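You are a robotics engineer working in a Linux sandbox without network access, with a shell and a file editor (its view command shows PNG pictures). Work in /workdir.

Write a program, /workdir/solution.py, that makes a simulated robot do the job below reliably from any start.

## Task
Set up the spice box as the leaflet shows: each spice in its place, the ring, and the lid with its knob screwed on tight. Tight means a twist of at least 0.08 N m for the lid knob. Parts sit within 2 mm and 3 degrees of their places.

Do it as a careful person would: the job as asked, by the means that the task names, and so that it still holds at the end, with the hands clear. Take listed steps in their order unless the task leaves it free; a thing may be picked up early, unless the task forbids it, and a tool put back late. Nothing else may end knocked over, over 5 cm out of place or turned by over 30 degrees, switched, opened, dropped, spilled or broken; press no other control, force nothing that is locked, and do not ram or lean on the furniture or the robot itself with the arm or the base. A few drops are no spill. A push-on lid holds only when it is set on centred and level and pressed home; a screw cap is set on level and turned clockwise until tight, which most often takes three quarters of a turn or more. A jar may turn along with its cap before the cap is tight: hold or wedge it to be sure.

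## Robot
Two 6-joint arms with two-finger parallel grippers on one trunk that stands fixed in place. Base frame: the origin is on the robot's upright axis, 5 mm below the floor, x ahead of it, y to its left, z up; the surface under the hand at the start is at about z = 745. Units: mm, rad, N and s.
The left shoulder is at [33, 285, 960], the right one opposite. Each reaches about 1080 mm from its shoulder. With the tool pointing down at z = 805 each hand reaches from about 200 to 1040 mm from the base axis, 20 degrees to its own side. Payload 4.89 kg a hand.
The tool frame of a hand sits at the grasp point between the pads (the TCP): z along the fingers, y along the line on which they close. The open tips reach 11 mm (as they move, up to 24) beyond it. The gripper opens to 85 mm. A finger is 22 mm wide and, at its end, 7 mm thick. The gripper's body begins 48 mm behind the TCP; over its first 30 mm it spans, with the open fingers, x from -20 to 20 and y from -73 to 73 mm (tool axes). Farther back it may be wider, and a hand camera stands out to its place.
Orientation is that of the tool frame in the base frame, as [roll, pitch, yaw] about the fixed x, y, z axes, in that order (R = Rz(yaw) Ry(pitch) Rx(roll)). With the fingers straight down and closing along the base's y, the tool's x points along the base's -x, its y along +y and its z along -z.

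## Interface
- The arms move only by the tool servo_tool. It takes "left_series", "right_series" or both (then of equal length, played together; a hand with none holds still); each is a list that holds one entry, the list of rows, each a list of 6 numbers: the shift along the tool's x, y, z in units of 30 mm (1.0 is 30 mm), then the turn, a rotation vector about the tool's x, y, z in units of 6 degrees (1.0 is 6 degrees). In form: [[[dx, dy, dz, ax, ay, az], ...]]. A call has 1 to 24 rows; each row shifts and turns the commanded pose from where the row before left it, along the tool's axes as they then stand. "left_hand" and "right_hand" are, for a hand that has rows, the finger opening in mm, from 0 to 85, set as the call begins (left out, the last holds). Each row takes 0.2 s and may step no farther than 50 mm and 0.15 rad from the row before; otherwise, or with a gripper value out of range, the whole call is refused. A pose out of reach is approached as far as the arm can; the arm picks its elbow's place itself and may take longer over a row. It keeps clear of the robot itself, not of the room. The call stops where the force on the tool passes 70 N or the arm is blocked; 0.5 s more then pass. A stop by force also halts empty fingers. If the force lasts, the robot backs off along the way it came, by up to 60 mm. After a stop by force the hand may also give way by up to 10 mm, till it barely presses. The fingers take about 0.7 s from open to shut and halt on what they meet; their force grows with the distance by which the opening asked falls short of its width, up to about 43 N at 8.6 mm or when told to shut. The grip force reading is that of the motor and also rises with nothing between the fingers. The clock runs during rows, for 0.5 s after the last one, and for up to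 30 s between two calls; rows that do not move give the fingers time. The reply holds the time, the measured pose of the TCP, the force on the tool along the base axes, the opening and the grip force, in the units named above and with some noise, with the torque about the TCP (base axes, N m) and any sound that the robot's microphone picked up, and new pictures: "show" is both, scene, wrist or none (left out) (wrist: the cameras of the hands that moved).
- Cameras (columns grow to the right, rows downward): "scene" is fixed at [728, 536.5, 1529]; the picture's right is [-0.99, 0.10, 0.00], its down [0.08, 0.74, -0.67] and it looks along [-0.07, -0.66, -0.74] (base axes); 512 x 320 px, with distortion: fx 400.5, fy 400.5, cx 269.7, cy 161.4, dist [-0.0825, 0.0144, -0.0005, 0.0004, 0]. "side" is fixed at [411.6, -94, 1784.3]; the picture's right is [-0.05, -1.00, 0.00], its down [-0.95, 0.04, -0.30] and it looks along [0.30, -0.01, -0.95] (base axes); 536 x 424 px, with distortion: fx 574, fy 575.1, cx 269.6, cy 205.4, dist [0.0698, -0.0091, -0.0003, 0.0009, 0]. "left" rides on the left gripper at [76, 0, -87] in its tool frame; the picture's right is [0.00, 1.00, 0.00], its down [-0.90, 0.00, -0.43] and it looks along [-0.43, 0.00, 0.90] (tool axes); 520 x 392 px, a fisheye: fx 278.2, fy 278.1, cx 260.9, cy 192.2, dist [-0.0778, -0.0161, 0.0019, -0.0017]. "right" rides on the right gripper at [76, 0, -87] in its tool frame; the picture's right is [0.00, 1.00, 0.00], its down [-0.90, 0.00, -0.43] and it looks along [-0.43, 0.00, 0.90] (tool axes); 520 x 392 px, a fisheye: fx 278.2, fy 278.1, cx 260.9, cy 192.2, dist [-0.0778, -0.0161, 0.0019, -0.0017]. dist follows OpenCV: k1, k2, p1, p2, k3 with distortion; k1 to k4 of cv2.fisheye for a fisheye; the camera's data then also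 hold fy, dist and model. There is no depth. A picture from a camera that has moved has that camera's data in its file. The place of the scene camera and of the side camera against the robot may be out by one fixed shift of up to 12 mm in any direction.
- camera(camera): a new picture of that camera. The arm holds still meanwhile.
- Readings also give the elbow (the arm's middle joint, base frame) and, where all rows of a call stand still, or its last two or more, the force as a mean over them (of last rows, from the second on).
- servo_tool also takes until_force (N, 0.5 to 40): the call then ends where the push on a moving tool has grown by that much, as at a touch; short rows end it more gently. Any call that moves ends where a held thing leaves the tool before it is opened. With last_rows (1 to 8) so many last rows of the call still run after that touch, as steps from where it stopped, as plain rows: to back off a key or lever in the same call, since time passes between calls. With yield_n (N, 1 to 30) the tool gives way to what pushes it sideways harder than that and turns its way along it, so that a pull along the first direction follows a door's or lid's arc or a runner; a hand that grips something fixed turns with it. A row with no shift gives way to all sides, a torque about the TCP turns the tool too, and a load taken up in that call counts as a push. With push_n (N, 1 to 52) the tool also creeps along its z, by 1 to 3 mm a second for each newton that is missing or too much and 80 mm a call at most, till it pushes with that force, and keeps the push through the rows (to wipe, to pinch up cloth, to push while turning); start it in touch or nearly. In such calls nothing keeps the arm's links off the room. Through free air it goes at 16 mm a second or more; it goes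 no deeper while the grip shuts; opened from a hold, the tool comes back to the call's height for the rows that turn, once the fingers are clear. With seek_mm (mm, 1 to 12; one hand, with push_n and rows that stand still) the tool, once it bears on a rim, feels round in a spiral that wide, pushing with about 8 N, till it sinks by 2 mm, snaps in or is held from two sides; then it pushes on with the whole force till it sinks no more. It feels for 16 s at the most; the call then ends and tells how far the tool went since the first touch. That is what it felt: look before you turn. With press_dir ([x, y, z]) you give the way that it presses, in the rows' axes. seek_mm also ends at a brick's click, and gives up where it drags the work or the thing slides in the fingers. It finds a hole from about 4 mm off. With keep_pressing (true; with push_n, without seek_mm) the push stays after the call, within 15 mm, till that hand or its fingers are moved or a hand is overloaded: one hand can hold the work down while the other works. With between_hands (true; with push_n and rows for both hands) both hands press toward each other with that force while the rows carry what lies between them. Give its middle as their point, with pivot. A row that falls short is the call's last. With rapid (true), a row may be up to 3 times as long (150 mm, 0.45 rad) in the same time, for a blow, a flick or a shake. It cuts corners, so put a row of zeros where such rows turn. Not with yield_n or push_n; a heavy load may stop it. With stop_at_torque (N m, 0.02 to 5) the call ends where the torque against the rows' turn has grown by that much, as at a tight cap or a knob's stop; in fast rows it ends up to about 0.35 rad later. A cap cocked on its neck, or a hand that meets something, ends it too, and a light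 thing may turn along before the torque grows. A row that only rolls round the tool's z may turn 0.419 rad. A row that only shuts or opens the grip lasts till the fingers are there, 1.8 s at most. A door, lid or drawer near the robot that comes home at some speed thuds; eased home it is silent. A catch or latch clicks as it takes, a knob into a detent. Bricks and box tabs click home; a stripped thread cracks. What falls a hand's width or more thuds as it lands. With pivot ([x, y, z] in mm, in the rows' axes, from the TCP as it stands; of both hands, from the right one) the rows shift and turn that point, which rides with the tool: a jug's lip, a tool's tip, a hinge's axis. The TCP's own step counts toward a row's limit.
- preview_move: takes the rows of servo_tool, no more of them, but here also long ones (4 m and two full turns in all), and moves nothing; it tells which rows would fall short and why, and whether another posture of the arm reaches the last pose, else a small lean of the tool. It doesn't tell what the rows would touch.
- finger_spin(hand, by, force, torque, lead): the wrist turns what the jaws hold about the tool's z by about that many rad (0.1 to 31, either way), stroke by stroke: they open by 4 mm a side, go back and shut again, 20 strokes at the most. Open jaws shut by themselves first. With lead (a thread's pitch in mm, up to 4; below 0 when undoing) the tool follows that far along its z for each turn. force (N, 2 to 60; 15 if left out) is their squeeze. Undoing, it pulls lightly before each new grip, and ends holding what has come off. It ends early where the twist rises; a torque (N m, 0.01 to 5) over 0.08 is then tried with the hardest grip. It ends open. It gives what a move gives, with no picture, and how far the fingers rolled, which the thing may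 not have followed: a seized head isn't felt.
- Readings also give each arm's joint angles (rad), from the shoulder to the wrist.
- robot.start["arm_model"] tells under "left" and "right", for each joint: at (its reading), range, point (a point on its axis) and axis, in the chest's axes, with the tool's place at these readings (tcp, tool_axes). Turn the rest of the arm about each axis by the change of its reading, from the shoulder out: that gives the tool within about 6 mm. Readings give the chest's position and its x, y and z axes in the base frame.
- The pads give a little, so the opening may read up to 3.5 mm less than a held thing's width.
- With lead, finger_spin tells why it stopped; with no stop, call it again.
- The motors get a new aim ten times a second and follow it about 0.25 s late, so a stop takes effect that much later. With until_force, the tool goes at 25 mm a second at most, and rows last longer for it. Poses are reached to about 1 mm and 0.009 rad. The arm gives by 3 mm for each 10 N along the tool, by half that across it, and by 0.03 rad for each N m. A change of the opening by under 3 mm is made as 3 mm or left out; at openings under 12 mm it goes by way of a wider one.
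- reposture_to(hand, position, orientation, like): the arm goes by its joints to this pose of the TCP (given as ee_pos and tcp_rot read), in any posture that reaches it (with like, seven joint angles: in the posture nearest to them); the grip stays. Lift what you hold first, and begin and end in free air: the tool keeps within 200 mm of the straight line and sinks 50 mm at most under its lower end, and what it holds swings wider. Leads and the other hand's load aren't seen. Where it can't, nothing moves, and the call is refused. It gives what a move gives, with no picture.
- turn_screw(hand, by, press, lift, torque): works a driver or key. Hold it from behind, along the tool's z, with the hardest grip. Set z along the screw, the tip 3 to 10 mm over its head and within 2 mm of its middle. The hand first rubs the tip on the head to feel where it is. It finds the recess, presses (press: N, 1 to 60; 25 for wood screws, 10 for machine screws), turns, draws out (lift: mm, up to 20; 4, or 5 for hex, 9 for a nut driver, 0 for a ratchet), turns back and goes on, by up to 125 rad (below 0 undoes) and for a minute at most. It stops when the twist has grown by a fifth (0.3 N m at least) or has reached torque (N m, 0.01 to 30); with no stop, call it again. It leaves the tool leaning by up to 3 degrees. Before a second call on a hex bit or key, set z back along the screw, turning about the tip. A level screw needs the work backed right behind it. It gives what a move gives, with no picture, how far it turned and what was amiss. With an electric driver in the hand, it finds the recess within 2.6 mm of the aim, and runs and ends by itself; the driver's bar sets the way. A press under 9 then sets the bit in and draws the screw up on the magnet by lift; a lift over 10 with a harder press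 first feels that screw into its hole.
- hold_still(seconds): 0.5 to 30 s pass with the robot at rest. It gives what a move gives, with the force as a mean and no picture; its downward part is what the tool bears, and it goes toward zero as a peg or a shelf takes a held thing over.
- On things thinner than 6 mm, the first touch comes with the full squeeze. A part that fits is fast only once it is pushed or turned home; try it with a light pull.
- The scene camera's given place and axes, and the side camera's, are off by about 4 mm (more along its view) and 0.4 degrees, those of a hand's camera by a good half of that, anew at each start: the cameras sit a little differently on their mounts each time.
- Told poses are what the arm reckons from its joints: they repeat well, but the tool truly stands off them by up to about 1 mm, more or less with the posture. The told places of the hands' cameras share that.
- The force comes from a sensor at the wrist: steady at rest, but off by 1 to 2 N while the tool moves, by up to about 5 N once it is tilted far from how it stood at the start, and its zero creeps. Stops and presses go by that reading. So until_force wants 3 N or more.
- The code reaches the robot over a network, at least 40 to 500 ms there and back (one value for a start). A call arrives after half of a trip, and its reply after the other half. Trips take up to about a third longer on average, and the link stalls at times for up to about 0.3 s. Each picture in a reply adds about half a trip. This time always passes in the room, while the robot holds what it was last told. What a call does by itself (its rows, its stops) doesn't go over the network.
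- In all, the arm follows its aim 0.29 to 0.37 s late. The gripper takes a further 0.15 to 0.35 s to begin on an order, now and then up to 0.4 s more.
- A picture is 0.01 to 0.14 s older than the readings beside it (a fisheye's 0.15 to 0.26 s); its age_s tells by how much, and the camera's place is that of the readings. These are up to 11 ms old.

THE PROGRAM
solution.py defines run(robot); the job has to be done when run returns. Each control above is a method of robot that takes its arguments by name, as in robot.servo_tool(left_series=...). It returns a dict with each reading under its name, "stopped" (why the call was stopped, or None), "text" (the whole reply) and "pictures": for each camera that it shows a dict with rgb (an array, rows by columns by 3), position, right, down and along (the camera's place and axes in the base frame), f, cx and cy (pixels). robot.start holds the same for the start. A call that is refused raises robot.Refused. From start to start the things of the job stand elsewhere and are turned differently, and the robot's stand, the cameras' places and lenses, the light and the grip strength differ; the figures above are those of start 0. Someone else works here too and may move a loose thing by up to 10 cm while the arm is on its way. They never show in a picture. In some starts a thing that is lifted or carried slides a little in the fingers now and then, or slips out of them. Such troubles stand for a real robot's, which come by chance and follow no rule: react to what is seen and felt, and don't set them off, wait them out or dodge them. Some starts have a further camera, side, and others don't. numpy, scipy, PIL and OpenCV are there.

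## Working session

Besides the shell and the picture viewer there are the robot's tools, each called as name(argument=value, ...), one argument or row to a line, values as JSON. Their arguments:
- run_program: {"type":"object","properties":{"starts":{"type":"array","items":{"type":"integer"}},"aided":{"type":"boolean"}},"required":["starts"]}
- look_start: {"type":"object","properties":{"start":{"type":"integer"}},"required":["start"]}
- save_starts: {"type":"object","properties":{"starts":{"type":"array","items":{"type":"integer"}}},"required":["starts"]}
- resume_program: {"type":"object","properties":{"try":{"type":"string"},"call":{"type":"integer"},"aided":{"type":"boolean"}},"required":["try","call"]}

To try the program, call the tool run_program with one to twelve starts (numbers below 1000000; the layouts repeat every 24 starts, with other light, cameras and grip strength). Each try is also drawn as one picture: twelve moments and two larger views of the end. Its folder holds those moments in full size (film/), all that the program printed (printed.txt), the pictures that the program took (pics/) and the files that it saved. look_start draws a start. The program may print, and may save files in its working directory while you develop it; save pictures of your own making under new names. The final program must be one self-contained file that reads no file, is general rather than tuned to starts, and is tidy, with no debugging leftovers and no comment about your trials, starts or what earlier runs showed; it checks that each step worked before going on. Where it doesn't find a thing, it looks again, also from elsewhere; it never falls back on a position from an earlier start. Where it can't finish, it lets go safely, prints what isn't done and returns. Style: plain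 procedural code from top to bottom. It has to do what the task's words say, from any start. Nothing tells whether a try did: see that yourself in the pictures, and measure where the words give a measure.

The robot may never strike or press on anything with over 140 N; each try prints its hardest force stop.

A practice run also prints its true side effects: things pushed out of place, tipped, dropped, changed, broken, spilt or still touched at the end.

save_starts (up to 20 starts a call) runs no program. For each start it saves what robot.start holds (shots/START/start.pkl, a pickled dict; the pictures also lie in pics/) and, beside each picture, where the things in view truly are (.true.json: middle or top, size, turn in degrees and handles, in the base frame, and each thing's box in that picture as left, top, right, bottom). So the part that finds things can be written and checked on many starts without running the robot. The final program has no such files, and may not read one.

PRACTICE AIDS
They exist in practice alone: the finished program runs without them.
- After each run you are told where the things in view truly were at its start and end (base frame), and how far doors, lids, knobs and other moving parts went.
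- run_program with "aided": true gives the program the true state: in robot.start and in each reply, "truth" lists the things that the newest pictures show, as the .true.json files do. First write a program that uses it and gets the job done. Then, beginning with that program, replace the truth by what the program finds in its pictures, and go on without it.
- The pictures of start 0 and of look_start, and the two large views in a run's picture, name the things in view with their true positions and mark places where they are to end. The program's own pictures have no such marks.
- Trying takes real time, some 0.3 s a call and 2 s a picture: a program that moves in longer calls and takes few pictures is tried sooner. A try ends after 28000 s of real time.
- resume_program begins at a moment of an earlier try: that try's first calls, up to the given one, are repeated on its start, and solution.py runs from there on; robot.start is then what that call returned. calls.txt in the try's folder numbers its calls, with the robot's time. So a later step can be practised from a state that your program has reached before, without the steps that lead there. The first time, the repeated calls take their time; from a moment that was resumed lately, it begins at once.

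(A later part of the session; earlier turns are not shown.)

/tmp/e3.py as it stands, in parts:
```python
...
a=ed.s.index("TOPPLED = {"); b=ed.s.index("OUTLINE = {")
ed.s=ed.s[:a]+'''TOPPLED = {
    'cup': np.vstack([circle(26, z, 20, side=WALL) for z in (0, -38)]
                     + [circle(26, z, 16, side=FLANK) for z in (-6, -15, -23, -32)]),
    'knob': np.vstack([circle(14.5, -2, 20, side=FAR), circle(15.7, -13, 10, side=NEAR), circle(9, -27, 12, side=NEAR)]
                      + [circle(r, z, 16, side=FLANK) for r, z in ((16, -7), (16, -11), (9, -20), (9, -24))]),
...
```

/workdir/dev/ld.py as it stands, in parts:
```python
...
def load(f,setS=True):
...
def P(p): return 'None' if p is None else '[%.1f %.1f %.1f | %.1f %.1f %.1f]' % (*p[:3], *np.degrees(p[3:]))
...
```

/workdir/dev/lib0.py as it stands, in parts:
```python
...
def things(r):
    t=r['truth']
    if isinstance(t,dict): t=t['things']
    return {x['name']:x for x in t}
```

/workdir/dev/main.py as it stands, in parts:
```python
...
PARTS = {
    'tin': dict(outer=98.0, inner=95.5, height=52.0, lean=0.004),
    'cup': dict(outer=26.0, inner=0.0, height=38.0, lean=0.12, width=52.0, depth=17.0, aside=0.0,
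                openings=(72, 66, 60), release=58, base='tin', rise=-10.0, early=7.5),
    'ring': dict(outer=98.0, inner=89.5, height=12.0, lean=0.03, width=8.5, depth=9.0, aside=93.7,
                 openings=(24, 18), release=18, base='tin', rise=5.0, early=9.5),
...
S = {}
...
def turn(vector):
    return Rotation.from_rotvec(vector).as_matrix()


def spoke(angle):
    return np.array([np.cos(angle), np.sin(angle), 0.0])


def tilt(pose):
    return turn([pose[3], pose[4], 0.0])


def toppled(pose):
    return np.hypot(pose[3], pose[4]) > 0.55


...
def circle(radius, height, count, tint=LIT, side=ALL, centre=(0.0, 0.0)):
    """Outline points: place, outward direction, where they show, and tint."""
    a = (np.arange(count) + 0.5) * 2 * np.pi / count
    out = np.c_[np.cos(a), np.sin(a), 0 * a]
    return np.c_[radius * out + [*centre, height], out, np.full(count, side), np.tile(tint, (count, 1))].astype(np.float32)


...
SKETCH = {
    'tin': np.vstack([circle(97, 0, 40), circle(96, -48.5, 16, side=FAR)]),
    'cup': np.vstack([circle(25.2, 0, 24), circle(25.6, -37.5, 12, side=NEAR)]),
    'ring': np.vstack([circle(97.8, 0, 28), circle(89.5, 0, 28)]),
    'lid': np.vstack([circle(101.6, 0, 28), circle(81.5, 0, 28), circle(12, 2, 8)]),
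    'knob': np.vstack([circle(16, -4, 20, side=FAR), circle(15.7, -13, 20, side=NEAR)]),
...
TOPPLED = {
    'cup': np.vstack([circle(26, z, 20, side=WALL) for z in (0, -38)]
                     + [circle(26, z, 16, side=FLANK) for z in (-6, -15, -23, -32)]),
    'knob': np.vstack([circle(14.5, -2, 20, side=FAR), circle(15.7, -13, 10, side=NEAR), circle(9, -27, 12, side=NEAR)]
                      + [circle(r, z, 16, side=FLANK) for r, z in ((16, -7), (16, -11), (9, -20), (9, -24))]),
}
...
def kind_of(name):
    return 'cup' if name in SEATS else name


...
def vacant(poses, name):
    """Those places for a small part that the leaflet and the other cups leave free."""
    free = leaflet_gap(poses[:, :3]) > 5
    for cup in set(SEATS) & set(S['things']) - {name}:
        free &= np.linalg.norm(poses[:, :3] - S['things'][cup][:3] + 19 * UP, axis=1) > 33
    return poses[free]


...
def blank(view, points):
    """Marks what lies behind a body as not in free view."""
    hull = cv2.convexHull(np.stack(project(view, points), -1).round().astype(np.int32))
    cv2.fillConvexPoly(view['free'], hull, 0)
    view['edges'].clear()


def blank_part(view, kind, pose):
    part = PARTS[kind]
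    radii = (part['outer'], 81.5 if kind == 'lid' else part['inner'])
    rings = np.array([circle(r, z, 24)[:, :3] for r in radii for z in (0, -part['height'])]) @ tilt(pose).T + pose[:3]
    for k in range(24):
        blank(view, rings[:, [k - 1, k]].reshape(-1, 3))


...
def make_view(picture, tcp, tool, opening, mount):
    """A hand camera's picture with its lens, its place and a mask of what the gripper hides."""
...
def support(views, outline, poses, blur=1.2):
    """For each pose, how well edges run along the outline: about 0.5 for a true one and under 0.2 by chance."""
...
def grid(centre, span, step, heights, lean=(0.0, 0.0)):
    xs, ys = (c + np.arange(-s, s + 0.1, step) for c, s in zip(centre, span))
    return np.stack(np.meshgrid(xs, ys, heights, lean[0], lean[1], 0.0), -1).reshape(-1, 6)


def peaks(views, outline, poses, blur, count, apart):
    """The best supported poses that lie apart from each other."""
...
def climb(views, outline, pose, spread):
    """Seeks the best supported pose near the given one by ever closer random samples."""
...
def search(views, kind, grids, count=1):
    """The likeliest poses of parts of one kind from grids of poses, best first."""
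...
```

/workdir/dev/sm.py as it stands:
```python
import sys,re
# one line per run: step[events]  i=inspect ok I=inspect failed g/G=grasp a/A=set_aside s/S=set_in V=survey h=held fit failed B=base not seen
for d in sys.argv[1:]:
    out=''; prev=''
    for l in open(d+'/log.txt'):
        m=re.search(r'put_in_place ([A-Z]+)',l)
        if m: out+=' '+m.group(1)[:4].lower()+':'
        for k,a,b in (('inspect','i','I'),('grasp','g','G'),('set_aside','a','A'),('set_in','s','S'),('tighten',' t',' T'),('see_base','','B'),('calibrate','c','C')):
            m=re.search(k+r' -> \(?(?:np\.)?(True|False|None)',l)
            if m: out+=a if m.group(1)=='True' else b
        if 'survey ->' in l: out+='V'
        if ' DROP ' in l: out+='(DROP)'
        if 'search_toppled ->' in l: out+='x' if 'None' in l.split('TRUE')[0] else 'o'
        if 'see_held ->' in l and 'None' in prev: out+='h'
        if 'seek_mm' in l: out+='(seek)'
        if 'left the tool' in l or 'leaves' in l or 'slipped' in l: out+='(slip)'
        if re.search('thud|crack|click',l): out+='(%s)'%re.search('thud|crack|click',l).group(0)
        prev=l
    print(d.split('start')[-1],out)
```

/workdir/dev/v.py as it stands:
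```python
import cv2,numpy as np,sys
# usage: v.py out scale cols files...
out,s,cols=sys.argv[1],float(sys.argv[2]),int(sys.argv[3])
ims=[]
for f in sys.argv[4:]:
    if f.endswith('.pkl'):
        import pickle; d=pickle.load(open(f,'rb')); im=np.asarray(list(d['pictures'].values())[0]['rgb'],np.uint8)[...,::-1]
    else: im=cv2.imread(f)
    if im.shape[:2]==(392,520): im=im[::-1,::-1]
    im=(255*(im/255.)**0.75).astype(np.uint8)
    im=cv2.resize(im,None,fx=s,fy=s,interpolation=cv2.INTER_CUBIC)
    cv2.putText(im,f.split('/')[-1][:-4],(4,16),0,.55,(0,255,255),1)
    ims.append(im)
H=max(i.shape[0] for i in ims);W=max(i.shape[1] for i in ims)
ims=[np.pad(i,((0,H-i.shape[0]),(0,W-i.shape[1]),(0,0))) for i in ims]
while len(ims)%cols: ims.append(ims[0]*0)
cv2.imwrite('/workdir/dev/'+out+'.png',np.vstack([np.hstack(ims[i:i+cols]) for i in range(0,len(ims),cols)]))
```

View /workdir/runs/015_start59/film.png

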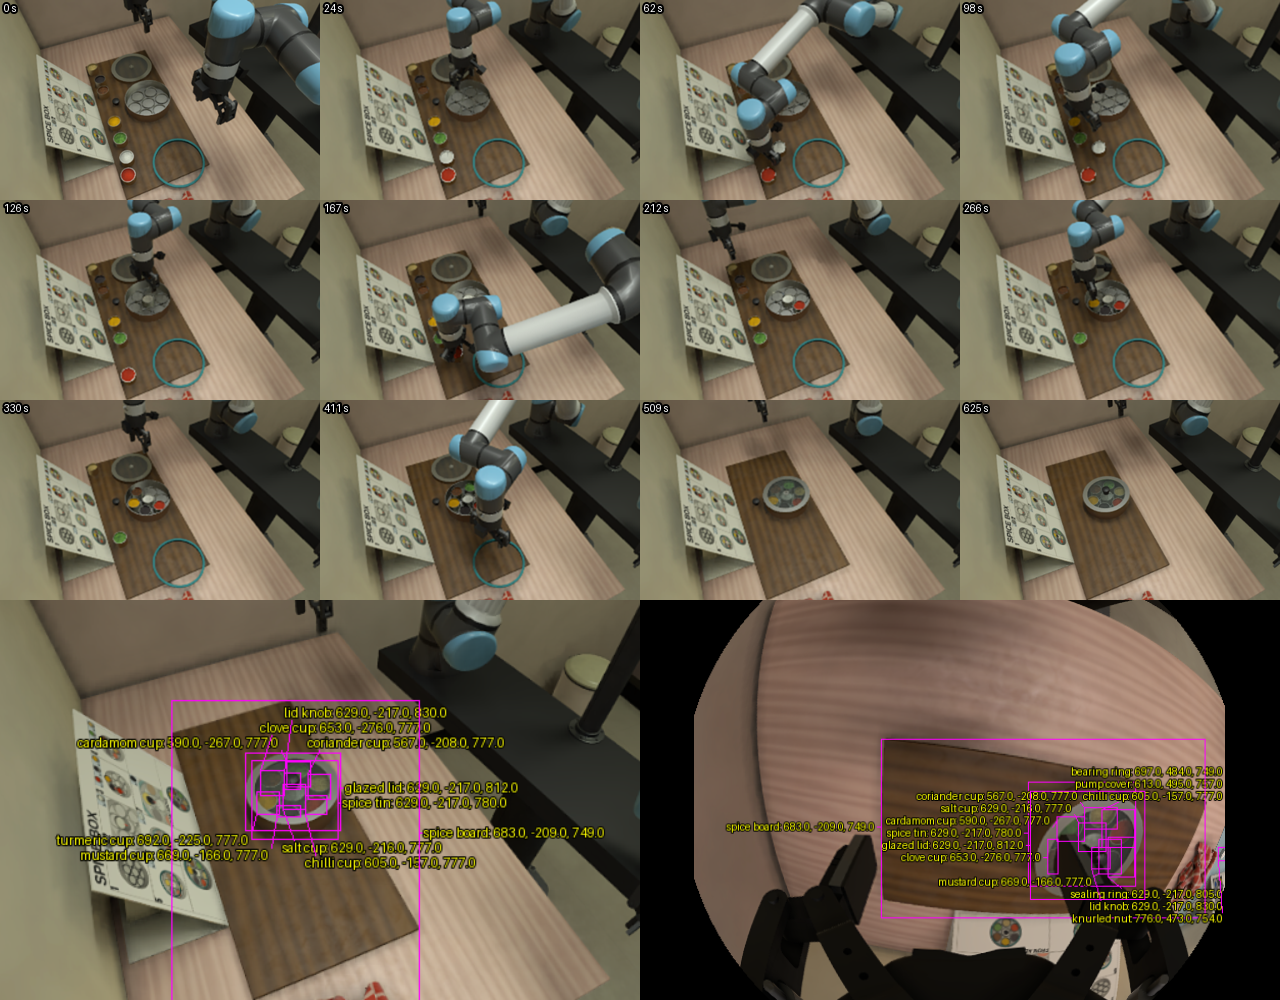

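```bash
cd /workdir && cat runs/015_start59/pics/018_right.json; cat > dev/tr.py <<'EOF'
import sys,json,glob
sys.path.insert(0,'/workdir/dev')
from ld import *
from PIL import Image
def loadpng(f,opening=85):
    d=json.load(open(f[:-4]+'.json')); d['rgb']=np.array(Image.open(f).convert('RGB'))
    if 'f' not in d: d['f']=d['fx']
    A=np.array([d['right'],d['down'],d['along']],float).T
    C=np.array([[0,1,0],[-.9,0,-.43],[-.43,0,.9]],float).T; C/=np.linalg.norm(C,axis=0)
    tool=A@C.T; tcp=np.array(d['position'])-tool@[76,0,-87]
    v=make_view(d,tcp,tool,opening,np.zeros(6)); v['tcp']=tcp; return v
if __name__=='__main__':
    g=np.array([*map(float,sys.argv[2:5]),0,0,0])
    for f in sorted(glob.glob(sys.argv[1]+'/pics/*.png'))[4:]:
        v=loadpng(f)
        if np.hypot(*(v['tcp'][:2]-g[:2]))>110: continue
        p=search([v],'tin',[grid(g,(30,30),3,[g[2]])])
        print(f[-13:],v['tcp'].round(),P(p[0]) if p else None, support([v],SKETCH['tin'],p[0][None]) if p else '')
EOF
python dev/tr.py runs/015_start59 631 -202 806
```

```text
{"position": [507.1, -226.2, 1000.7], "right": [-0.1848, 0.9827, -0.0017], "down": [0.7514, 0.1425, 0.6443], "along": [0.6334, 0.1179, -0.7648], "f": 278.2, "cx": 260.9, "cy": 192.2, "fy": 278.1, "dist": [-0.0778, -0.0161, 0.0019, -0.0017], "model": "fisheye", "age_s": 0.187}006_right.png [ 701. -131.  999.] [633.2 -199.9 806.1 | -0.0 0.0 0.0] [0.42]
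011_right.png [ 636. -201.  910.] [631.2 -200.7 803.0 | 0.1 0.0 0.0] [0.45]
013_right.png [ 669. -196.  962.] [631.8 -200.8 805.5 | -0.0 0.0 0.0] [0.46]
016_right.png [ 636. -203.  885.] [632.0 -200.6 804.1 | 0.1 -0.1 0.0] [0.41]
018_right.png [ 601. -209.  936.] [632.2 -200.5 805.3 | -0.0 -0.0 0.0] [0.48]
021_right.png [ 635. -204.  910.] [633.0 -202.3 804.8 | -0.1 -0.0 0.0] [0.42]
030_right.png [ 613. -199.  994.] [631.0 -200.8 806.7 | 0.0 0.0 0.0] [0.45]
078_right.png [ 633. -204.  879.] [632.8 -200.5 804.7 | -0.1 -0.1 0.0] [0.34]
085_right.png [ 641. -247.  931.] [632.2 -201.6 805.0 | 0.0 -0.1 0.0] [0.41]
088_right.png [ 633. -203.  891.] [632.3 -200.4 804.3 | 0.0 -0.1 0.0] [0.42]
130_right.png [ 606. -141.  879.] [632.3 -201.2 804.5 | -0.1 0.1 0.0] [0.23]
132_right.png [ 606. -142.  924.] [632.2 -201.2 805.3 | -0.0 0.0 0.0] [0.33]
139_right.png [ 619. -187.  931.] [631.6 -200.3 805.4 | 0.0 0.0 0.0] [0.46]
141_right.png [ 609. -143.  891.] [632.1 -199.5 804.4 | -0.0 -0.1 0.0] [0.46]
153_right.png [ 675. -148.  880.] [633.5 -200.7 802.6 | 0.0 0.0 0.0] [0.34]
159_right.png [ 682. -196.  931.] [633.9 -202.3 801.8 | 0.1 0.0 0.0] [0.43]
162_right.png [ 673. -152.  891.] [633.4 -202.3 802.2 | 0.0 0.0 0.0] [0.41]
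173_right.png [ 699. -212.  878.] [633.1 -200.9 803.9 | -0.0 0.0 0.0] [0.31]
180_right.png [ 703. -256.  930.] [634.1 -202.0 801.8 | 0.0 0.0 0.0] [0.43]
182_right.png [ 696. -212.  890.] [634.1 -202.1 801.8 | 0.0 0.0 0.0] [0.4]
193_right.png [ 655. -267.  879.] [633.6 -204.0 802.6 | -0.0 0.0 0.0] [0.35]
202_right.png [ 656. -262.  891.] [633.2 -202.3 801.7 | 0.1 -0.0 0.0] [0.41]
239_right.png [ 592. -255.  880.] [630.8 -200.8 801.5 | -0.1 0.1 0.0] [0.24]
246_right.png [ 600. -298.  931.] [631.3 -202.4 803.2 | -0.0 -0.0 0.0] [0.38]
248_right.png [ 593. -253.  890.] [631.6 -201.7 802.4 | -0.1 -0.1 0.0] [0.36]
259_right.png [ 566. -193.  878.] [632.5 -202.1 799.5 | -0.1 0.0 0.0] [0.23]
265_right.png [ 578. -237.  930.] [630.9 -200.8 802.2 | -0.0 0.0 0.0] [0.35]
267_right.png [ 569. -193.  890.] [631.1 -200.2 801.7 | -0.0 0.0 0.0] [0.35]
279_right.png [ 619. -296.  878.] [629.6 -217.5 803.4 | 0.0 -0.0 0.0] [0.2]
281_right.png [ 619. -297.  924.] [629.1 -218.0 802.3 | -0.0 -0.2 0.0] [0.31]
295_right.png [ 639. -263.  946.] [631.1 -218.7 812.1 | -0.0 -0.0 0.0] [0.31]
297_right.png [ 631. -219.  906.] [637.7 -222.4 805.9 | 0.0 -0.1 0.0] [0.19]
310_right.png [ 637. -263.  946.] [629.9 -217.8 809.2 | -0.0 0.0 0.0] [0.31]
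312_right.png [ 630. -218.  906.] [630.5 -216.5 808.2 | 0.0 -0.0 0.0] [0.32]
341_right.png [ 638. -262.  948.] [639.6 -202.4 800.7 | -0.0 0.0 0.0] [0.14]
343_right.png [ 631. -218.  908.] [645.7 -220.6 801.4 | -0.0 0.0 0.0] [0.17]
353_right.png [ 630. -219.  879.] [643.5 -225.9 803.2 | -0.1 -0.1 0.0] [0.18]
360_right.png [ 638. -262.  980.] [643.2 -205.5 808.1 | -0.1 0.0 0.0] [0.15]
362_right.png [ 630. -218.  941.] [645.7 -220.5 798.7 | 0.0 -0.0 0.0] [0.19]
393_right.png [ 638. -262.  949.] [622.1 -214.6 797.7 | -0.1 0.1 0.0] [0.15]
395_right.png [ 630. -218.  909.] [646.6 -220.6 801.5 | -0.0 0.0 0.0] [0.18]
397_right.png [ 638. -263.  979.] [643.4 -204.6 809.2 | -0.0 0.0 0.0] [0.15]
399_right.png [ 631. -218.  939.] [646.6 -220.7 798.4 | 0.0 0.0 0.0] [0.19]
```

```bash
cd /workdir && ls runs/015_start59/pics | grep png | sed -n '88,104p' | tr '\n' ' '; python dev/v.py a 1.0 3 $(ls runs/015_start59/pics/*.png | awk -F/ '{n=substr($NF,1,3)+0; if(n>=267&&n<=292) print}' | head -6)
```

```text
295_right.png 297_right.png 304_right.png 310_right.png 312_right.png 314_right.png 316_right.png 326_right.png 328_right.png 330_right.png 332_right.png 334_right.png 336_right.png 339_right.png 341_right.png 343_right.png 345_right.png 
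```

View /workdir/dev/a.png

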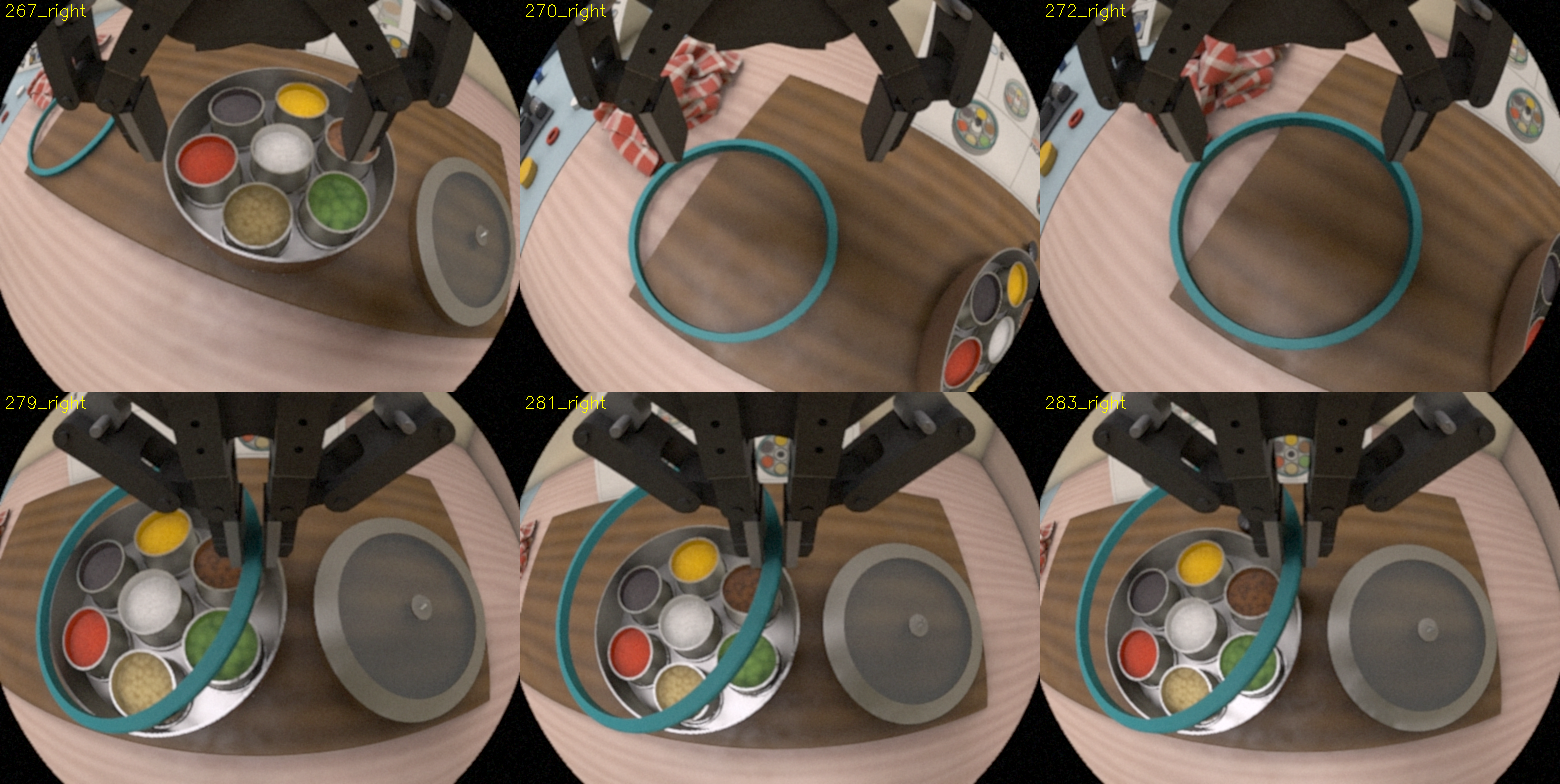

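```bash
cd /workdir && for d in runs/01[0-4]_*; do python dev/sm.py $d 2>/dev/null; done | grep -c . ; grep -h -E "left the tool|leaves|slipped" runs/01[0-4]_*/log.txt | sed -e 's/  */ /g' | cut -c1-260 | head -30; python - <<'EOF'
import json,glob
for f in sorted(glob.glob('shots/*/pics/*scene.true.json'))[:1]:
    d=json.load(open(f)); d=d['things'] if isinstance(d,dict) else d
    for t in d: print({k:v for k,v in t.items() if k in('name','centre','size','yaw')})
EOF
```

```text
17
 94.1 c51 servo l {} [768.3 79.2 880.2] yaw 2 F [0.1, -0.1, 0.1] T [0.01, 0.01, 0.0] op 40.3 0.1 STOP stopped in row 5 (left hand): the held thing left the tool; the commanded pose is now the []
 461.8 c241 servo r {} [ 649.8 -349.1 850. ] yaw -12 F [-0.3, -0.1, -0.4] T [0.0, -0.04, 0.0] op 0.0 22.6 STOP stopped in row 5 (right hand): the held thing left the tool; the commanded pose is now the []
 314.0 c174 servo r {} [ 862.6 -392.3 882.5] yaw 10 F [0.8, -0.1, -0.8] T [0.03, 0.13, 0.01] op 40.0 0.0 STOP stopped in row 4 (right hand): the held thing left the tool; the commanded pose is now the []
 295.8 c178 servo r {} [846.3 -42.6 866.2] yaw 2 F [0.1, 0.0, -1.0] T [0.02, 0.03, -0.01] op 40.3 0.0 STOP stopped in row 6 (right hand): the held thing left the tool; the commanded pose is now the []
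 76.0 c50 servo l {} [875.3 40.1 857.9] yaw -11 F [-0.2, -0.2, -0.5] T [0.06, 0.0, -0.01] op 40.3 0.1 STOP stopped in row 5 (left hand): the held thing left the tool; the commanded pose is now the []
 67.0 c39 servo r {} [ 833. -111.7 869.4] yaw -6 F [-0.2, 0.5, -0.8] T [-0.07, -0.02, -0.01] op 40.3 0.0 STOP stopped in row 6 (right hand): the held thing left the tool; the commanded pose is now the []
 624.9 c304 servo r {} [ 836. -107.4 864. ] yaw -7 F [0.8, -0.2, 0.2] T [0.02, 0.12, 0.03] op 40.0 0.1 STOP stopped in row 6 (right hand): the held thing left the tool; the commanded pose is now the []
 187.3 c85 servo r {} [610. 78.8 870.6] yaw 9 F [0.2, 0.3, -0.5] T [-0.04, 0.03, -0.01] op 40.0 0.1 STOP stopped in row 6 (right hand): the held thing left the tool; the commanded pose is now the []
 355.4 c172 servo r {} [ 815.4 -251.8 883.6] yaw 32 F [0.4, 0.2, -0.1] T [-0.02, 0.06, 0.01] op 40.0 0.0 STOP stopped in row 4 (right hand): the held thing left the tool; the commanded pose is now the []
 542.1 c257 servo r {} [ 940.6 -448.6 882.8] yaw 9 F [-0.2, 0.1, -0.6] T [0.0, -0.02, 0.02] op 40.0 0.0 STOP stopped in row 6 (right hand): the held thing left the tool; the commanded pose is now the []
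{'name': 'spice tin', 'centre': [717.0, -159.0, 781.0], 'size': [196.0, 196.0, 52.0], 'yaw': -87.0}
{'name': 'salt cup', 'centre': [873.0, 74.0, 774.0], 'size': [52.0, 52.0, 38.0], 'yaw': 93.0}
{'name': 'turmeric cup', 'centre': [863.0, -90.0, 774.0], 'size': [52.0, 52.0, 38.0], 'yaw': -106.0}
{'name': 'mustard cup', 'centre': [894.0, -351.0, 774.0], 'size': [52.0, 52.0, 38.0], 'yaw': 93.0}
{'name': 'chilli cup', 'centre': [869.0, 159.0, 774.0], 'size': [52.0, 52.0, 38.0], 'yaw': 93.0}
{'name': 'coriander cup', 'centre': [963.0, -450.0, 770.0], 'size': [52.0, 52.0, 38.0], 'yaw': 135.0}
{'name': 'cardamom cup', 'centre': [877.0, -11.0, 774.0], 'size': [52.0, 52.0, 38.0], 'yaw': 93.0}
{'name': 'clove cup', 'centre': [889.0, -266.0, 774.0], 'size': [52.0, 52.0, 38.0], 'yaw': 93.0}
{'name': 'sealing ring', 'centre': [690.0, 80.0, 761.0], 'size': [196.0, 196.0, 12.0], 'yaw': 69.0}
{'name': 'glazed lid', 'centre': [729.0, -399.0, 771.0], 'size': [203.0, 203.0, 33.0], 'yaw': 93.0}
{'name': 'lid knob', 'centre': [870.0, -192.0, 768.0], 'size': [32.0, 32.0, 27.0], 'yaw': -14.0}
{'name': 'spice board', 'centre': [769.0, -156.0, 750.0], 'size': [720.0, 330.0, 10.0], 'yaw': -87.0}
{'name': 'napkin', 'centre': [792.0, 334.0, 770.0]}
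```

```bash
cd /workdir && for d in runs/014_*; do python dev/sm.py $d; done; grep -h DROP runs/014_*/log.txt | sed -e 's/  */ /g' | cut -c1-150; python dev/v.py a 1.0 3 runs/014_start51/v147.pkl runs/014_start51/v148.pkl runs/014_start52/v138.pkl runs/014_start52/v139.pkl runs/014_start54/v138.pkl runs/014_start54/v143.pkl
```

```text
34 cV salt:cigaig(DROP)oVxIoVooigaighsi chil:igaigsi must:igsi turm:ig(DROP)Vigsi clov:igsi card:igaiGViGViGViGViGViGViGViGViGViGViGV
51 cV salt:cigaiGVigaig(DROP)oVooighaooighhaooighhhaxIVigaigsi chil:igaigsi must:igsi turm:ig(slip)(DROP)Vigsi clov:igsi card:ig(DROP)Vigsi salt:iGxVi must:i cori:ig(DROP)xVxIxVxIxVxIoVxIoVoxIoVxIoVoxIoVxIxVxIxVxIxVxIoV
52 cV salt:ig(DROP)oVooighaig(slip)SVigsi chil:cigaigsi must:ig(slip)SoVooigaigsi turm:ig(DROP)Vig(slip)SVigsi clov:igsi card:ig(DROP)Vigsi cori:iGVigaig(DROP)oVxIoVxIoVoxIoVxIxVxIoVxIoVxIoVxIoVooigha
54 cV salt:ig(DROP)oVooigaigsi chil:cigaigsi must:igsi turm:ig(DROP)Vigsi clov:igsi card:ig(DROP)Vigsi salt:xIxVi must:i cori:oxIoVooighaoxIVigaig(DROP)oVooiGoVxIoVxIoVxIoVxIoVxIoVxIoV
 138.3 c68 DROP salt TRUE [712.0, -35.0, 780.0] top 813.0 tilt 90 yaw 109.0
 464.6 c200 DROP turmeric TRUE [813.0, -55.0, 777.0] top 813.0 tilt 89 yaw 172.0
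 201.8 c107 DROP salt TRUE [698.0, -93.0, 777.0] top 809.0 tilt 87 yaw -27.0
 626.7 c305 DROP turmeric TRUE [834.0, -101.0, 766.0] top 785.0 tilt 0 yaw 83.0
 739.5 c366 DROP cardamom TRUE [683.0, -121.0, 808.0] top 827.0 tilt 0 yaw 82.0
 890.6 c440 DROP coriander TRUE [595.0, -131.0, 777.0] top 811.0 tilt 90 yaw 94.0
 76.6 c42 DROP salt TRUE [737.0, -170.0, 792.0] top 829.0 tilt 71 yaw -8.0
 500.9 c235 DROP turmeric TRUE [793.0, -139.0, 784.0] top 812.0 tilt 90 yaw 105.0
 662.2 c320 DROP cardamom TRUE [675.0, -163.0, 819.0] top 838.0 tilt 0 yaw 74.0
 834.2 c404 DROP coriander TRUE [615.0, -180.0, 788.0] top 817.0 tilt 90 yaw -72.0
 77.3 c42 DROP salt TRUE [714.0, -120.0, 786.0] top 822.0 tilt 90 yaw 108.0
 347.4 c168 DROP turmeric TRUE [781.0, -143.0, 774.0] top 811.0 tilt 89 yaw -92.0
 463.4 c229 DROP cardamom TRUE [686.0, -122.0, 809.0] top 828.0 tilt 0 yaw 81.0
 790.8 c376 DROP coriander TRUE [612.0, -133.0, 782.0] top 819.0 tilt 108 yaw 90.0
```

View /workdir/dev/a.png

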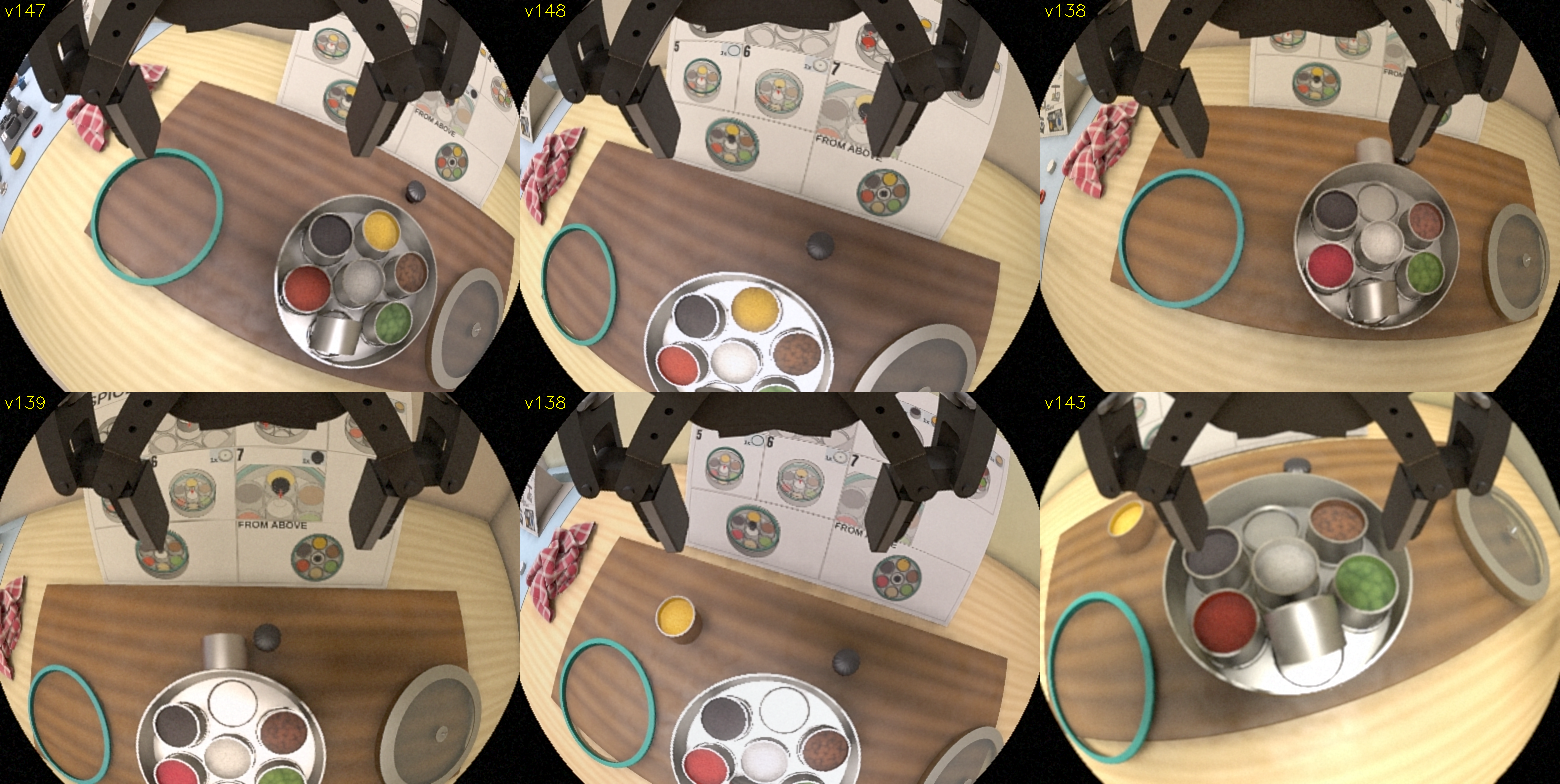

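```bash
cd /workdir && cat > dev/sets.py <<'EOF'
import re,glob,pickle,sys
def surveys(d):
    """[(again,wanted,[pic numbers], truth dict)]"""
    out=[];cur=None
    for l in open(d+'/log.txt'):
        m=re.search(r'survey \((.*)\)\s*$',l)
        if m and '->' not in l: cur=dict(d=d,args=eval('('+m.group(1)+')') if m.group(1) else (0,None),pics=[])
        m=re.search(r' pic (\d+) ',l)
        if m and cur: cur['pics'].append(int(m.group(1)))
        if 'survey ->' in l and cur: out.append(cur);cur=None
    for s in out:
        t={}
        for n in s['pics']:
            x=pickle.load(open('%s/v%03d.pkl'%(d,n),'rb')).get('truth') or []
            if isinstance(x,dict): x=x['things']
            t.update({a['name']:a for a in x})
        s['truth']=t
    return out
if __name__=='__main__':
    A=[]
    for d in sorted(glob.glob('runs/0*_start*')):
        if int(d[5:8])>=10 and glob.glob(d+'/log.txt'): A+=surveys(d)
    pickle.dump(A,open('dev/surveys.pk','wb'))
    for i,s in enumerate(A):
        ly={k:(v['centre'],v['tilt']) for k,v in s['truth'].items() if (k.endswith('cup') or k=='lid knob') and v.get('tilt',0)>25}
        if ly and (len(sys.argv)<2 or int(s['d'][5:8])>=int(sys.argv[1])): print(i,s['d'][5:],s['args'],s['pics'][0],ly)
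    print(len(A))
EOF
python dev/sets.py | cut -c1-170 | awk 'NR<=200' | awk '{k=$2 $4 $6 $7 $8 $9 $10 $11; c[k]++; if(c[k]<=3) print}'
```

```text
1 014_start34 (2, 'salt') 27 {'salt cup': ([712.0, -35.0, 780.0], 90)}
2 014_start34 (3, 'salt') 36 {'salt cup': ([712.0, -35.0, 780.0], 90)}
3 014_start34 (1, 'turmeric') 69 {'turmeric cup': ([813.0, -55.0, 777.0], 89)}
4 014_start34 (2, 'cardamom') 91 {'turmeric cup': ([813.0, -55.0, 777.0], 89)}
5 014_start34 (3, 'cardamom') 100 {'turmeric cup': ([813.0, -55.0, 777.0], 89)}
6 014_start34 (4, 'cardamom') 109 {'turmeric cup': ([813.0, -55.0, 777.0], 89)}
9 014_start34 (7, 'cardamom') 136 {'turmeric cup': ([813.0, -56.0, 777.0], 89)}
10 014_start34 (8, 'cardamom') 145 {'turmeric cup': ([813.0, -56.0, 777.0], 89)}
11 014_start34 (9, 'cardamom') 154 {'turmeric cup': ([813.0, -56.0, 777.0], 89)}
17 014_start51 (4, 'salt') 39 {'salt cup': ([698.0, -93.0, 777.0], 87)}
18 014_start51 (8, 'salt') 66 {'salt cup': ([608.0, -23.0, 776.0], 33)}
22 014_start51 (1, 'coriander') 145 {'coriander cup': ([595.0, -131.0, 777.0], 90)}
23 014_start51 (2, 'coriander') 154 {'coriander cup': ([595.0, -131.0, 777.0], 90)}
24 014_start51 (3, 'coriander') 163 {'coriander cup': ([595.0, -131.0, 777.0], 90)}
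35 014_start52 (1, 'salt') 19 {'salt cup': ([737.0, -170.0, 792.0], 71)}
37 014_start52 (1, 'mustard') 60 {'mustard cup': ([848.0, -331.0, 784.0], 89)}
38 014_start52 (1, 'turmeric') 80 {'turmeric cup': ([793.0, -139.0, 784.0], 90)}
39 014_start52 (2, 'turmeric') 89 {'turmeric cup': ([793.0, -139.0, 784.0], 90)}
40 014_start52 (1, 'cardamom') 109 {'turmeric cup': ([793.0, -139.0, 784.0], 90)}
41 014_start52 (1, 'coriander') 123 {'turmeric cup': ([794.0, -142.0, 784.0], 90)}
42 014_start52 (3, 'coriander') 136 {'turmeric cup': ([794.0, -142.0, 784.0], 90), 'coriander cup': ([615.0, -180.0, 788.0], 90)}
43 014_start52 (4, 'coriander') 145 {'turmeric cup': ([794.0, -142.0, 784.0], 90), 'coriander cup': ([615.0, -180.0, 788.0], 90)}
44 014_start52 (5, 'coriander') 154 {'turmeric cup': ([791.0, -132.0, 784.0], 90), 'coriander cup': ([615.0, -180.0, 788.0], 90)}
45 014_start52 (6, 'coriander') 165 {'turmeric cup': ([791.0, -132.0, 784.0], 90), 'coriander cup': ([615.0, -180.0, 788.0], 90)}
46 014_start52 (7, 'coriander') 174 {'turmeric cup': ([791.0, -132.0, 784.0], 90), 'coriander cup': ([615.0, -180.0, 788.0], 90)}
52 014_start54 (1, 'salt') 19 {'salt cup': ([714.0, -120.0, 786.0], 90)}
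53 014_start54 (1, 'turmeric') 57 {'turmeric cup': ([781.0, -143.0, 774.0], 89)}
54 014_start54 (1, 'cardamom') 77 {'turmeric cup': ([781.0, -143.0, 774.0], 89)}
55 014_start54 (1, 'salt') 91 {'turmeric cup': ([781.0, -143.0, 774.0], 89)}
56 014_start54 (1, 'coriander') 106 {'turmeric cup': ([781.0, -143.0, 774.0], 89)}
58 014_start54 (5, 'coriander') 135 {'coriander cup': ([612.0, -133.0, 782.0], 108)}
59 014_start54 (6, 'coriander') 146 {'coriander cup': ([612.0, -133.0, 782.0], 108)}
60 014_start54 (7, 'coriander') 155 {'coriander cup': ([612.0, -133.0, 782.0], 108)}
66
```

```bash
cd /workdir && for d in runs/010_start24 runs/011_start26 runs/012_start48 runs/013_start34 runs/013_start54; do echo $d; ls $d | tr '\n' ' ' | cut -c1-200; echo; grep -n "survey" $d/log.txt 2>/dev/null | head -4 | cut -c1-120; done; sed -n 1,60p dev/exp1.py
```

```text
runs/010_start24
01_survey0.pkl 02_survey1.pkl 03_survey2.pkl 04_survey3.pkl 05_survey4.pkl 06_survey5.pkl 07_survey6.pkl 08_calib0.pkl 09_calib1.pkl 10_calib2.pkl 11_calib3.pkl 12_calib4.pkl 13_coriander0.pkl 14_cori

runs/011_start26
calls.txt film.png log.txt printed.txt solution.py v001.pkl v002.pkl v003.pkl v004.pkl v005.pkl v006.pkl v007.pkl v008.pkl v009.pkl v010.pkl v011.pkl v012.pkl v013.pkl v014.pkl v015.pkl v016.pkl v017.

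18:  25.1 c17  survey 0
26:  43.9 c31  survey -> 
351: 380.4 c215    survey 1
359: 398.4 c229    survey -> 
runs/012_start48
calls.txt film film.png log.txt pics printed.txt solution.py v001.pkl v002.pkl v003.pkl v004.pkl v005.pkl v006.pkl v007.pkl v008.pkl v009.pkl v010.pkl v011.pkl v012.pkl v013.pkl v014.pkl v015.pkl v016

18:  26.9 c17  survey 0
26:  47.6 c31  survey -> 
66: 100.0 c53    survey 1
74: 124.3 c68    survey -> 
runs/013_start34
calls.txt film film.png log.txt pics printed.txt solution.py v001.pkl v002.pkl v003.pkl v004.pkl v005.pkl v006.pkl v007.pkl v008.pkl v009.pkl v010.pkl v011.pkl v012.pkl v013.pkl v014.pkl v015.pkl v016

18:  27.6 c17  survey 0
26:  49.0 c31  survey -> 
86: 146.2 c71  survey 0
94: 166.0 c85  survey -> 
runs/013_start54
calls.txt film film.png log.txt pics printed.txt solution.py v001.pkl v002.pkl v003.pkl v004.pkl v005.pkl v006.pkl v007.pkl v008.pkl v009.pkl v010.pkl v011.pkl v012.pkl v013.pkl v014.pkl v015.pkl v016

18:  25.1 c17  survey 0
26:  44.7 c31  survey -> 
87: 133.4 c71  survey 0
95: 151.1 c85  survey -> 

def _tr():
    t = S['reading'].get('truth') or []
    if isinstance(t, dict): t = t['things']
    return {x['name']: x for x in t}
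def _drop(name, xy):
    hand = S['worker']
    if not inspect(hand, name): return
    plan = plan_grasp(hand, name)
    if not grasp(name, plan): return
    tcp, tool = hand_pose(np.r_[xy, 800, 0, 0, 0], plan['yaw'])
    hover(tcp, tool, 60 * (name == 'lid') * 0)
    servo(hand, [STILL] * 8, 85 if name in SEATS else 50); S['held'] = None
    _log('DROP', name, _tr().get(_TN.get(name, name + ' cup')))
def run(robot):
    robot = _Robot(robot)
    S.clear()
    S.update(robot=robot, reading=robot.start, aim={}, parked=set(), mount={}, things={}, done=set(), held=None, board=None)
    find_tin(); survey(0)
    k = int(S['things']['tin'][0] * 10) % 7 - 3
    T = S['things']
    _drop('turmeric', on_board(-104 - k, 0)[:2])
    _drop('cardamom', on_board(0.7 * (90 + k), 0.7 * (90 + k))[:2])
    _drop('clove', T['mustard'][:2] + [-22, 20 + k])
    _drop('knob', on_board(0.7 * (102 + k), -0.7 * (102 + k))[:2])
    survey(0); survey(1)
    for n, t in _tr().items():
        if ('cup' in n or 'knob' in n) and t['tilt'] > 25:
            c = np.array(t['centre']); y = 0.5 * bearing('right', c)
            _log('CLOSE', t)
            look_at('right', c, 135, y, aside=45); look_at('right', c, 95, y)
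```

```bash
cd /workdir && python - <<'EOF'
s=open('dev/sets.py').read()
s=s.replace("""m=re.search(r'survey \\((.*)\\)\\s*$',l)""","""l=re.sub(r'survey (\\d+)\\s*$',r'survey (\\1,None)',l)
        m=re.search(r'survey \\((.*)\\)\\s*$',l)""")
open('dev/sets.py','w').write(s)
EOF
python dev/sets.py | cut -c1-230 | awk '{k=$2 $4 $6 $7 $8 $9 $10 $11; c[k]++; if(c[k]<=2) print}' | sed -e "s/ cup'//g; s/\.0//g; s/'//g"
```

```text
62 013_start54 (0, None) 24 {cardamom: ([700, -87, 778], 89), clove: ([759, -369, 774], 89), lid knob: ([670, -343, 767], 118)}
63 013_start54 (1, None) 31 {cardamom: ([700, -87, 778], 89), clove: ([759, -369, 774], 89), lid knob: ([670, -343, 767], 118)}
65 014_start34 (2, salt) 27 {salt: ([712, -35, 780], 90)}
66 014_start34 (3, salt) 36 {salt: ([712, -35, 780], 90)}
67 014_start34 (1, turmeric) 69 {turmeric: ([813, -55, 777], 89)}
68 014_start34 (2, cardamom) 91 {turmeric: ([813, -55, 777], 89)}
69 014_start34 (3, cardamom) 100 {turmeric: ([813, -55, 777], 89)}
73 014_start34 (7, cardamom) 136 {turmeric: ([813, -56, 777], 89)}
74 014_start34 (8, cardamom) 145 {turmeric: ([813, -56, 777], 89)}
81 014_start51 (4, salt) 39 {salt: ([698, -93, 777], 87)}
82 014_start51 (8, salt) 66 {salt: ([608, -23, 776], 33)}
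86 014_start51 (1, coriander) 145 {coriander: ([595, -131, 777], 90)}
87 014_start51 (2, coriander) 154 {coriander: ([595, -131, 777], 90)}
99 014_start52 (1, salt) 19 {salt: ([737, -170, 792], 71)}
101 014_start52 (1, mustard) 60 {mustard: ([848, -331, 784], 89)}
102 014_start52 (1, turmeric) 80 {turmeric: ([793, -139, 784], 90)}
103 014_start52 (2, turmeric) 89 {turmeric: ([793, -139, 784], 90)}
104 014_start52 (1, cardamom) 109 {turmeric: ([793, -139, 784], 90)}
105 014_start52 (1, coriander) 123 {turmeric: ([794, -142, 784], 90)}
106 014_start52 (3, coriander) 136 {turmeric: ([794, -142, 784], 90), coriander: ([615, -180, 788], 90)}
107 014_start52 (4, coriander) 145 {turmeric: ([794, -142, 784], 90), coriander: ([615, -180, 788], 90)}
108 014_start52 (5, coriander) 154 {turmeric: ([791, -132, 784], 90), coriander: ([615, -180, 788], 90)}
109 014_start52 (6, coriander) 165 {turmeric: ([791, -132, 784], 90), coriander: ([615, -180, 788], 90)}
116 014_start54 (1, salt) 19 {salt: ([714, -120, 786], 90)}
117 014_start54 (1, turmeric) 57 {turmeric: ([781, -143, 774], 89)}
118 014_start54 (1, cardamom) 77 {turmeric: ([781, -143, 774], 89)}
119 014_start54 (1, salt) 91 {turmeric: ([781, -143, 774], 89)}
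120 014_start54 (1, coriander) 106 {turmeric: ([781, -143, 774], 89)}
122 014_start54 (5, coriander) 135 {coriander: ([612, -133, 782], 108)}
123 014_start54 (6, coriander) 146 {coriander: ([612, -133, 782], 108)}
130
```

```bash
cd /workdir && cat > dev/e1.py <<'EOF'
import sys; sys.path.insert(0,'/workdir/dev')
from ld import *
import time
A=pickle.load(open('dev/surveys.pk','rb'))
TN={'spice tin':'tin','sealing ring':'ring','glazed lid':'lid','lid knob':'knob'}
def setup(s):
    views=[load('%s/v%03d.pkl'%(s['d'],n)) for n in s['pics']]
    T={}; lying={}
    for k,t in s['truth'].items():
        n=TN.get(k,k[:-4] if k.endswith(' cup') else None)
        if n is None: continue
        if t['tilt']>25: lying[n]=t; continue
        T[n]=np.r_[t['centre'][:2],t['foot_top_z'][1]-(14 if n=='lid' else 0),0,0,0]
    T['tin']=S['things']['tin']
    S['things']=T
    return views,lying
STEEP=[0.0]
_draw=M.draw
def draw2(view,outline,poses):
    u,v,a,b,f=_draw(view,outline,poses)
    ray=view['position']-poses[:,:3]
    return u,v,a,b,f&(ray[:,2:]>STEEP[0]*np.linalg.norm(ray,axis=1)[:,None])
M.draw=draw2
def masked(views,things,solid):
    out=[]
    for v in views:
        v=dict(v,free=v['free'].copy(),edges={})
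        for n,p in things.items():
            k=kind_of(n)
            if k in('cup','knob'):
                blank(v,np.vstack([circle(PARTS[k]['outer'],z,24)[:,:3] for z in ((0,-PARTS[k]['height']) if solid else (0,))])+p[:3])
            elif k=='tin':
                r=np.array([circle(rr,z,24)[:,:3] for rr in (98,95.5) for z in (0,-52)])+p[:3]
                near=((v['position']-r[0])*(r[0]-p[:3])).sum(1)>0
                for j in range(24): blank(v,r[::1 if near[j] else 2,[j-1,j]].reshape(-1,3))
            else: blank_part(v,k,p)
        out.append(v)
    return out
def cands(views,name,middles):
    kind=kind_of(name); outline,height=TOPPLED[kind],PARTS[kind]['height']
    middles=vacant(middles,name); poses=[]
    for lean in (0.8,1.2,1.57) if kind=='cup' else (1.1,1.57,2.1,2.9):
        for heading in np.arange(0,6.2,0.45):
            lying=np.r_[height/2*turn(lean*spoke(heading))[:,2],lean*spoke(heading)]
            poses+=peaks(views,outline,middles+lying,2.5,3,25)
    poses=sorted(poses,key=lambda p:-support(views,outline,p[None],2.5)[0])[:20]
    poses=[p for p in (climb(views,outline,p,[4,4,5,.2,.2,0]) for p in poses) if toppled(p)]
    return [(support(views,outline,p[None])[0],p[:3]-height/2*tilt(p)[:,2],p) for p in poses]
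if __name__=='__main__':
  for i in map(int,sys.argv[1:]):
    s=A[i]; views,lying=setup(s); level=S['board'][0][2]
    for name,t in lying.items():
        if s['args'][1] not in (None,name) and len(lying)>1: continue
        c=np.array(t['centre']); g=grid(c+[20,-31,0],(150,150),6,level+np.array([17,30,48,70]))
        line='%d %-9s'%(i,name)
        for steep,mask in ((0,None),(.7,None),(.8,None),(.7,0),(.7,1)):
            STEEP[0]=steep
            C=cands(views if mask is None else masked(views,S['things'],mask),name,g)
            tr=[x for x in C if np.linalg.norm(x[1]-c)<10]
            fa=[x for x in C if min(np.linalg.norm(x[1]-o['centre']) for o in lying.values())>25]
            line+=' | %.2f %.2f'%(max([x[0] for x in tr],default=0),max([x[0] for x in fa],default=0))
        print(line,flush=True)
EOF
export OMP_NUM_THREADS=1 OPENBLAS_NUM_THREADS=1; (time python dev/e1.py 62 65 66 67 68 81 82 86 87 88 > dev/o1.txt) 2>&1 | grep real & python dev/e1.py 99 101 102 103 106 107 108 116 117 118 122 123 > dev/o2.txt; wait; cat dev/o1.txt dev/o2.txt
```

```text
Still running in the background as job /tmp/bash_jobs.1000/4a2f2804e893 (pid 3082).
```

```bash
cd /workdir && cat dev/o1.txt dev/o2.txt; ps aux | grep e1.py | head -3
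```

```text
62 cardamom  | 0.53 0.43 | 0.49 0.58 | 0.49 0.58 | 0.52 0.58 | 0.52 0.58
62 clove     | 0.56 0.41 | 0.56 0.57 | 0.52 0.58 | 0.55 0.57 | 0.52 0.57
62 knob      | 0.60 0.41 | 0.60 0.41 | 0.60 0.45 | 0.45 0.41 | 0.45 0.41
65 salt      | 0.42 0.38 | 0.44 0.37 | 0.48 0.45 | 0.48 0.39 | 0.48 0.39
66 salt      | 0.41 0.36 | 0.39 0.42 | 0.40 0.44 | 0.44 0.43 | 0.44 0.43
67 turmeric  | 0.48 0.41 | 0.48 0.49 | 0.49 0.59 | 0.52 0.49 | 0.49 0.49
68 turmeric  | 0.48 0.42 | 0.49 0.59 | 0.49 0.59 | 0.53 0.59 | 0.51 0.59
81 salt      | 0.50 0.44 | 0.52 0.57 | 0.52 0.57 | 0.53 0.57 | 0.53 0.57
82 salt      | 0.00 0.45 | 0.00 0.47 | 0.00 0.48 | 0.00 0.44 | 0.00 0.44
86 coriander | 0.00 0.34 | 0.33 0.35 | 0.34 0.37 | 0.41 0.40 | 0.41 0.44
87 coriander | 0.28 0.38 | 0.39 0.38 | 0.26 0.40 | 0.46 0.41 | 0.44 0.40
99 salt      | 0.41 0.38 | 0.40 0.43 | 0.40 0.57 | 0.42 0.43 | 0.42 0.43
101 mustard   | 0.55 0.38 | 0.57 0.51 | 0.52 0.57 | 0.57 0.49 | 0.57 0.49
102 turmeric  | 0.42 0.38 | 0.36 0.48 | 0.41 0.57 | 0.40 0.48 | 0.41 0.48
103 turmeric  | 0.46 0.41 | 0.47 0.58 | 0.47 0.58 | 0.52 0.58 | 0.50 0.58
106 coriander | 0.31 0.37 | 0.33 0.36 | 0.28 0.39 | 0.33 0.39 | 0.00 0.39
107 coriander | 0.40 0.38 | 0.40 0.38 | 0.40 0.38 | 0.47 0.39 | 0.49 0.41
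108 coriander | 0.33 0.35 | 0.33 0.37 | 0.00 0.41 | 0.00 0.39 | 0.00 0.42
116 salt      | 0.50 0.43 | 0.49 0.50 | 0.51 0.60 | 0.51 0.51 | 0.51 0.51
117 turmeric  | 0.47 0.42 | 0.44 0.50 | 0.45 0.59 | 0.50 0.50 | 0.50 0.50
118 turmeric  | 0.50 0.43 | 0.47 0.50 | 0.45 0.59 | 0.50 0.50 | 0.49 0.50
122 coriander | 0.42 0.34 | 0.43 0.36 | 0.00 0.38 | 0.50 0.41 | 0.49 0.41
123 coriander | 0.37 0.34 | 0.37 0.41 | 0.38 0.41 | 0.46 0.45 | 0.42 0.45
agent     3415  0.0  0.0   4320  2692 ?        S    09:36   0:00 grep e1.py
```

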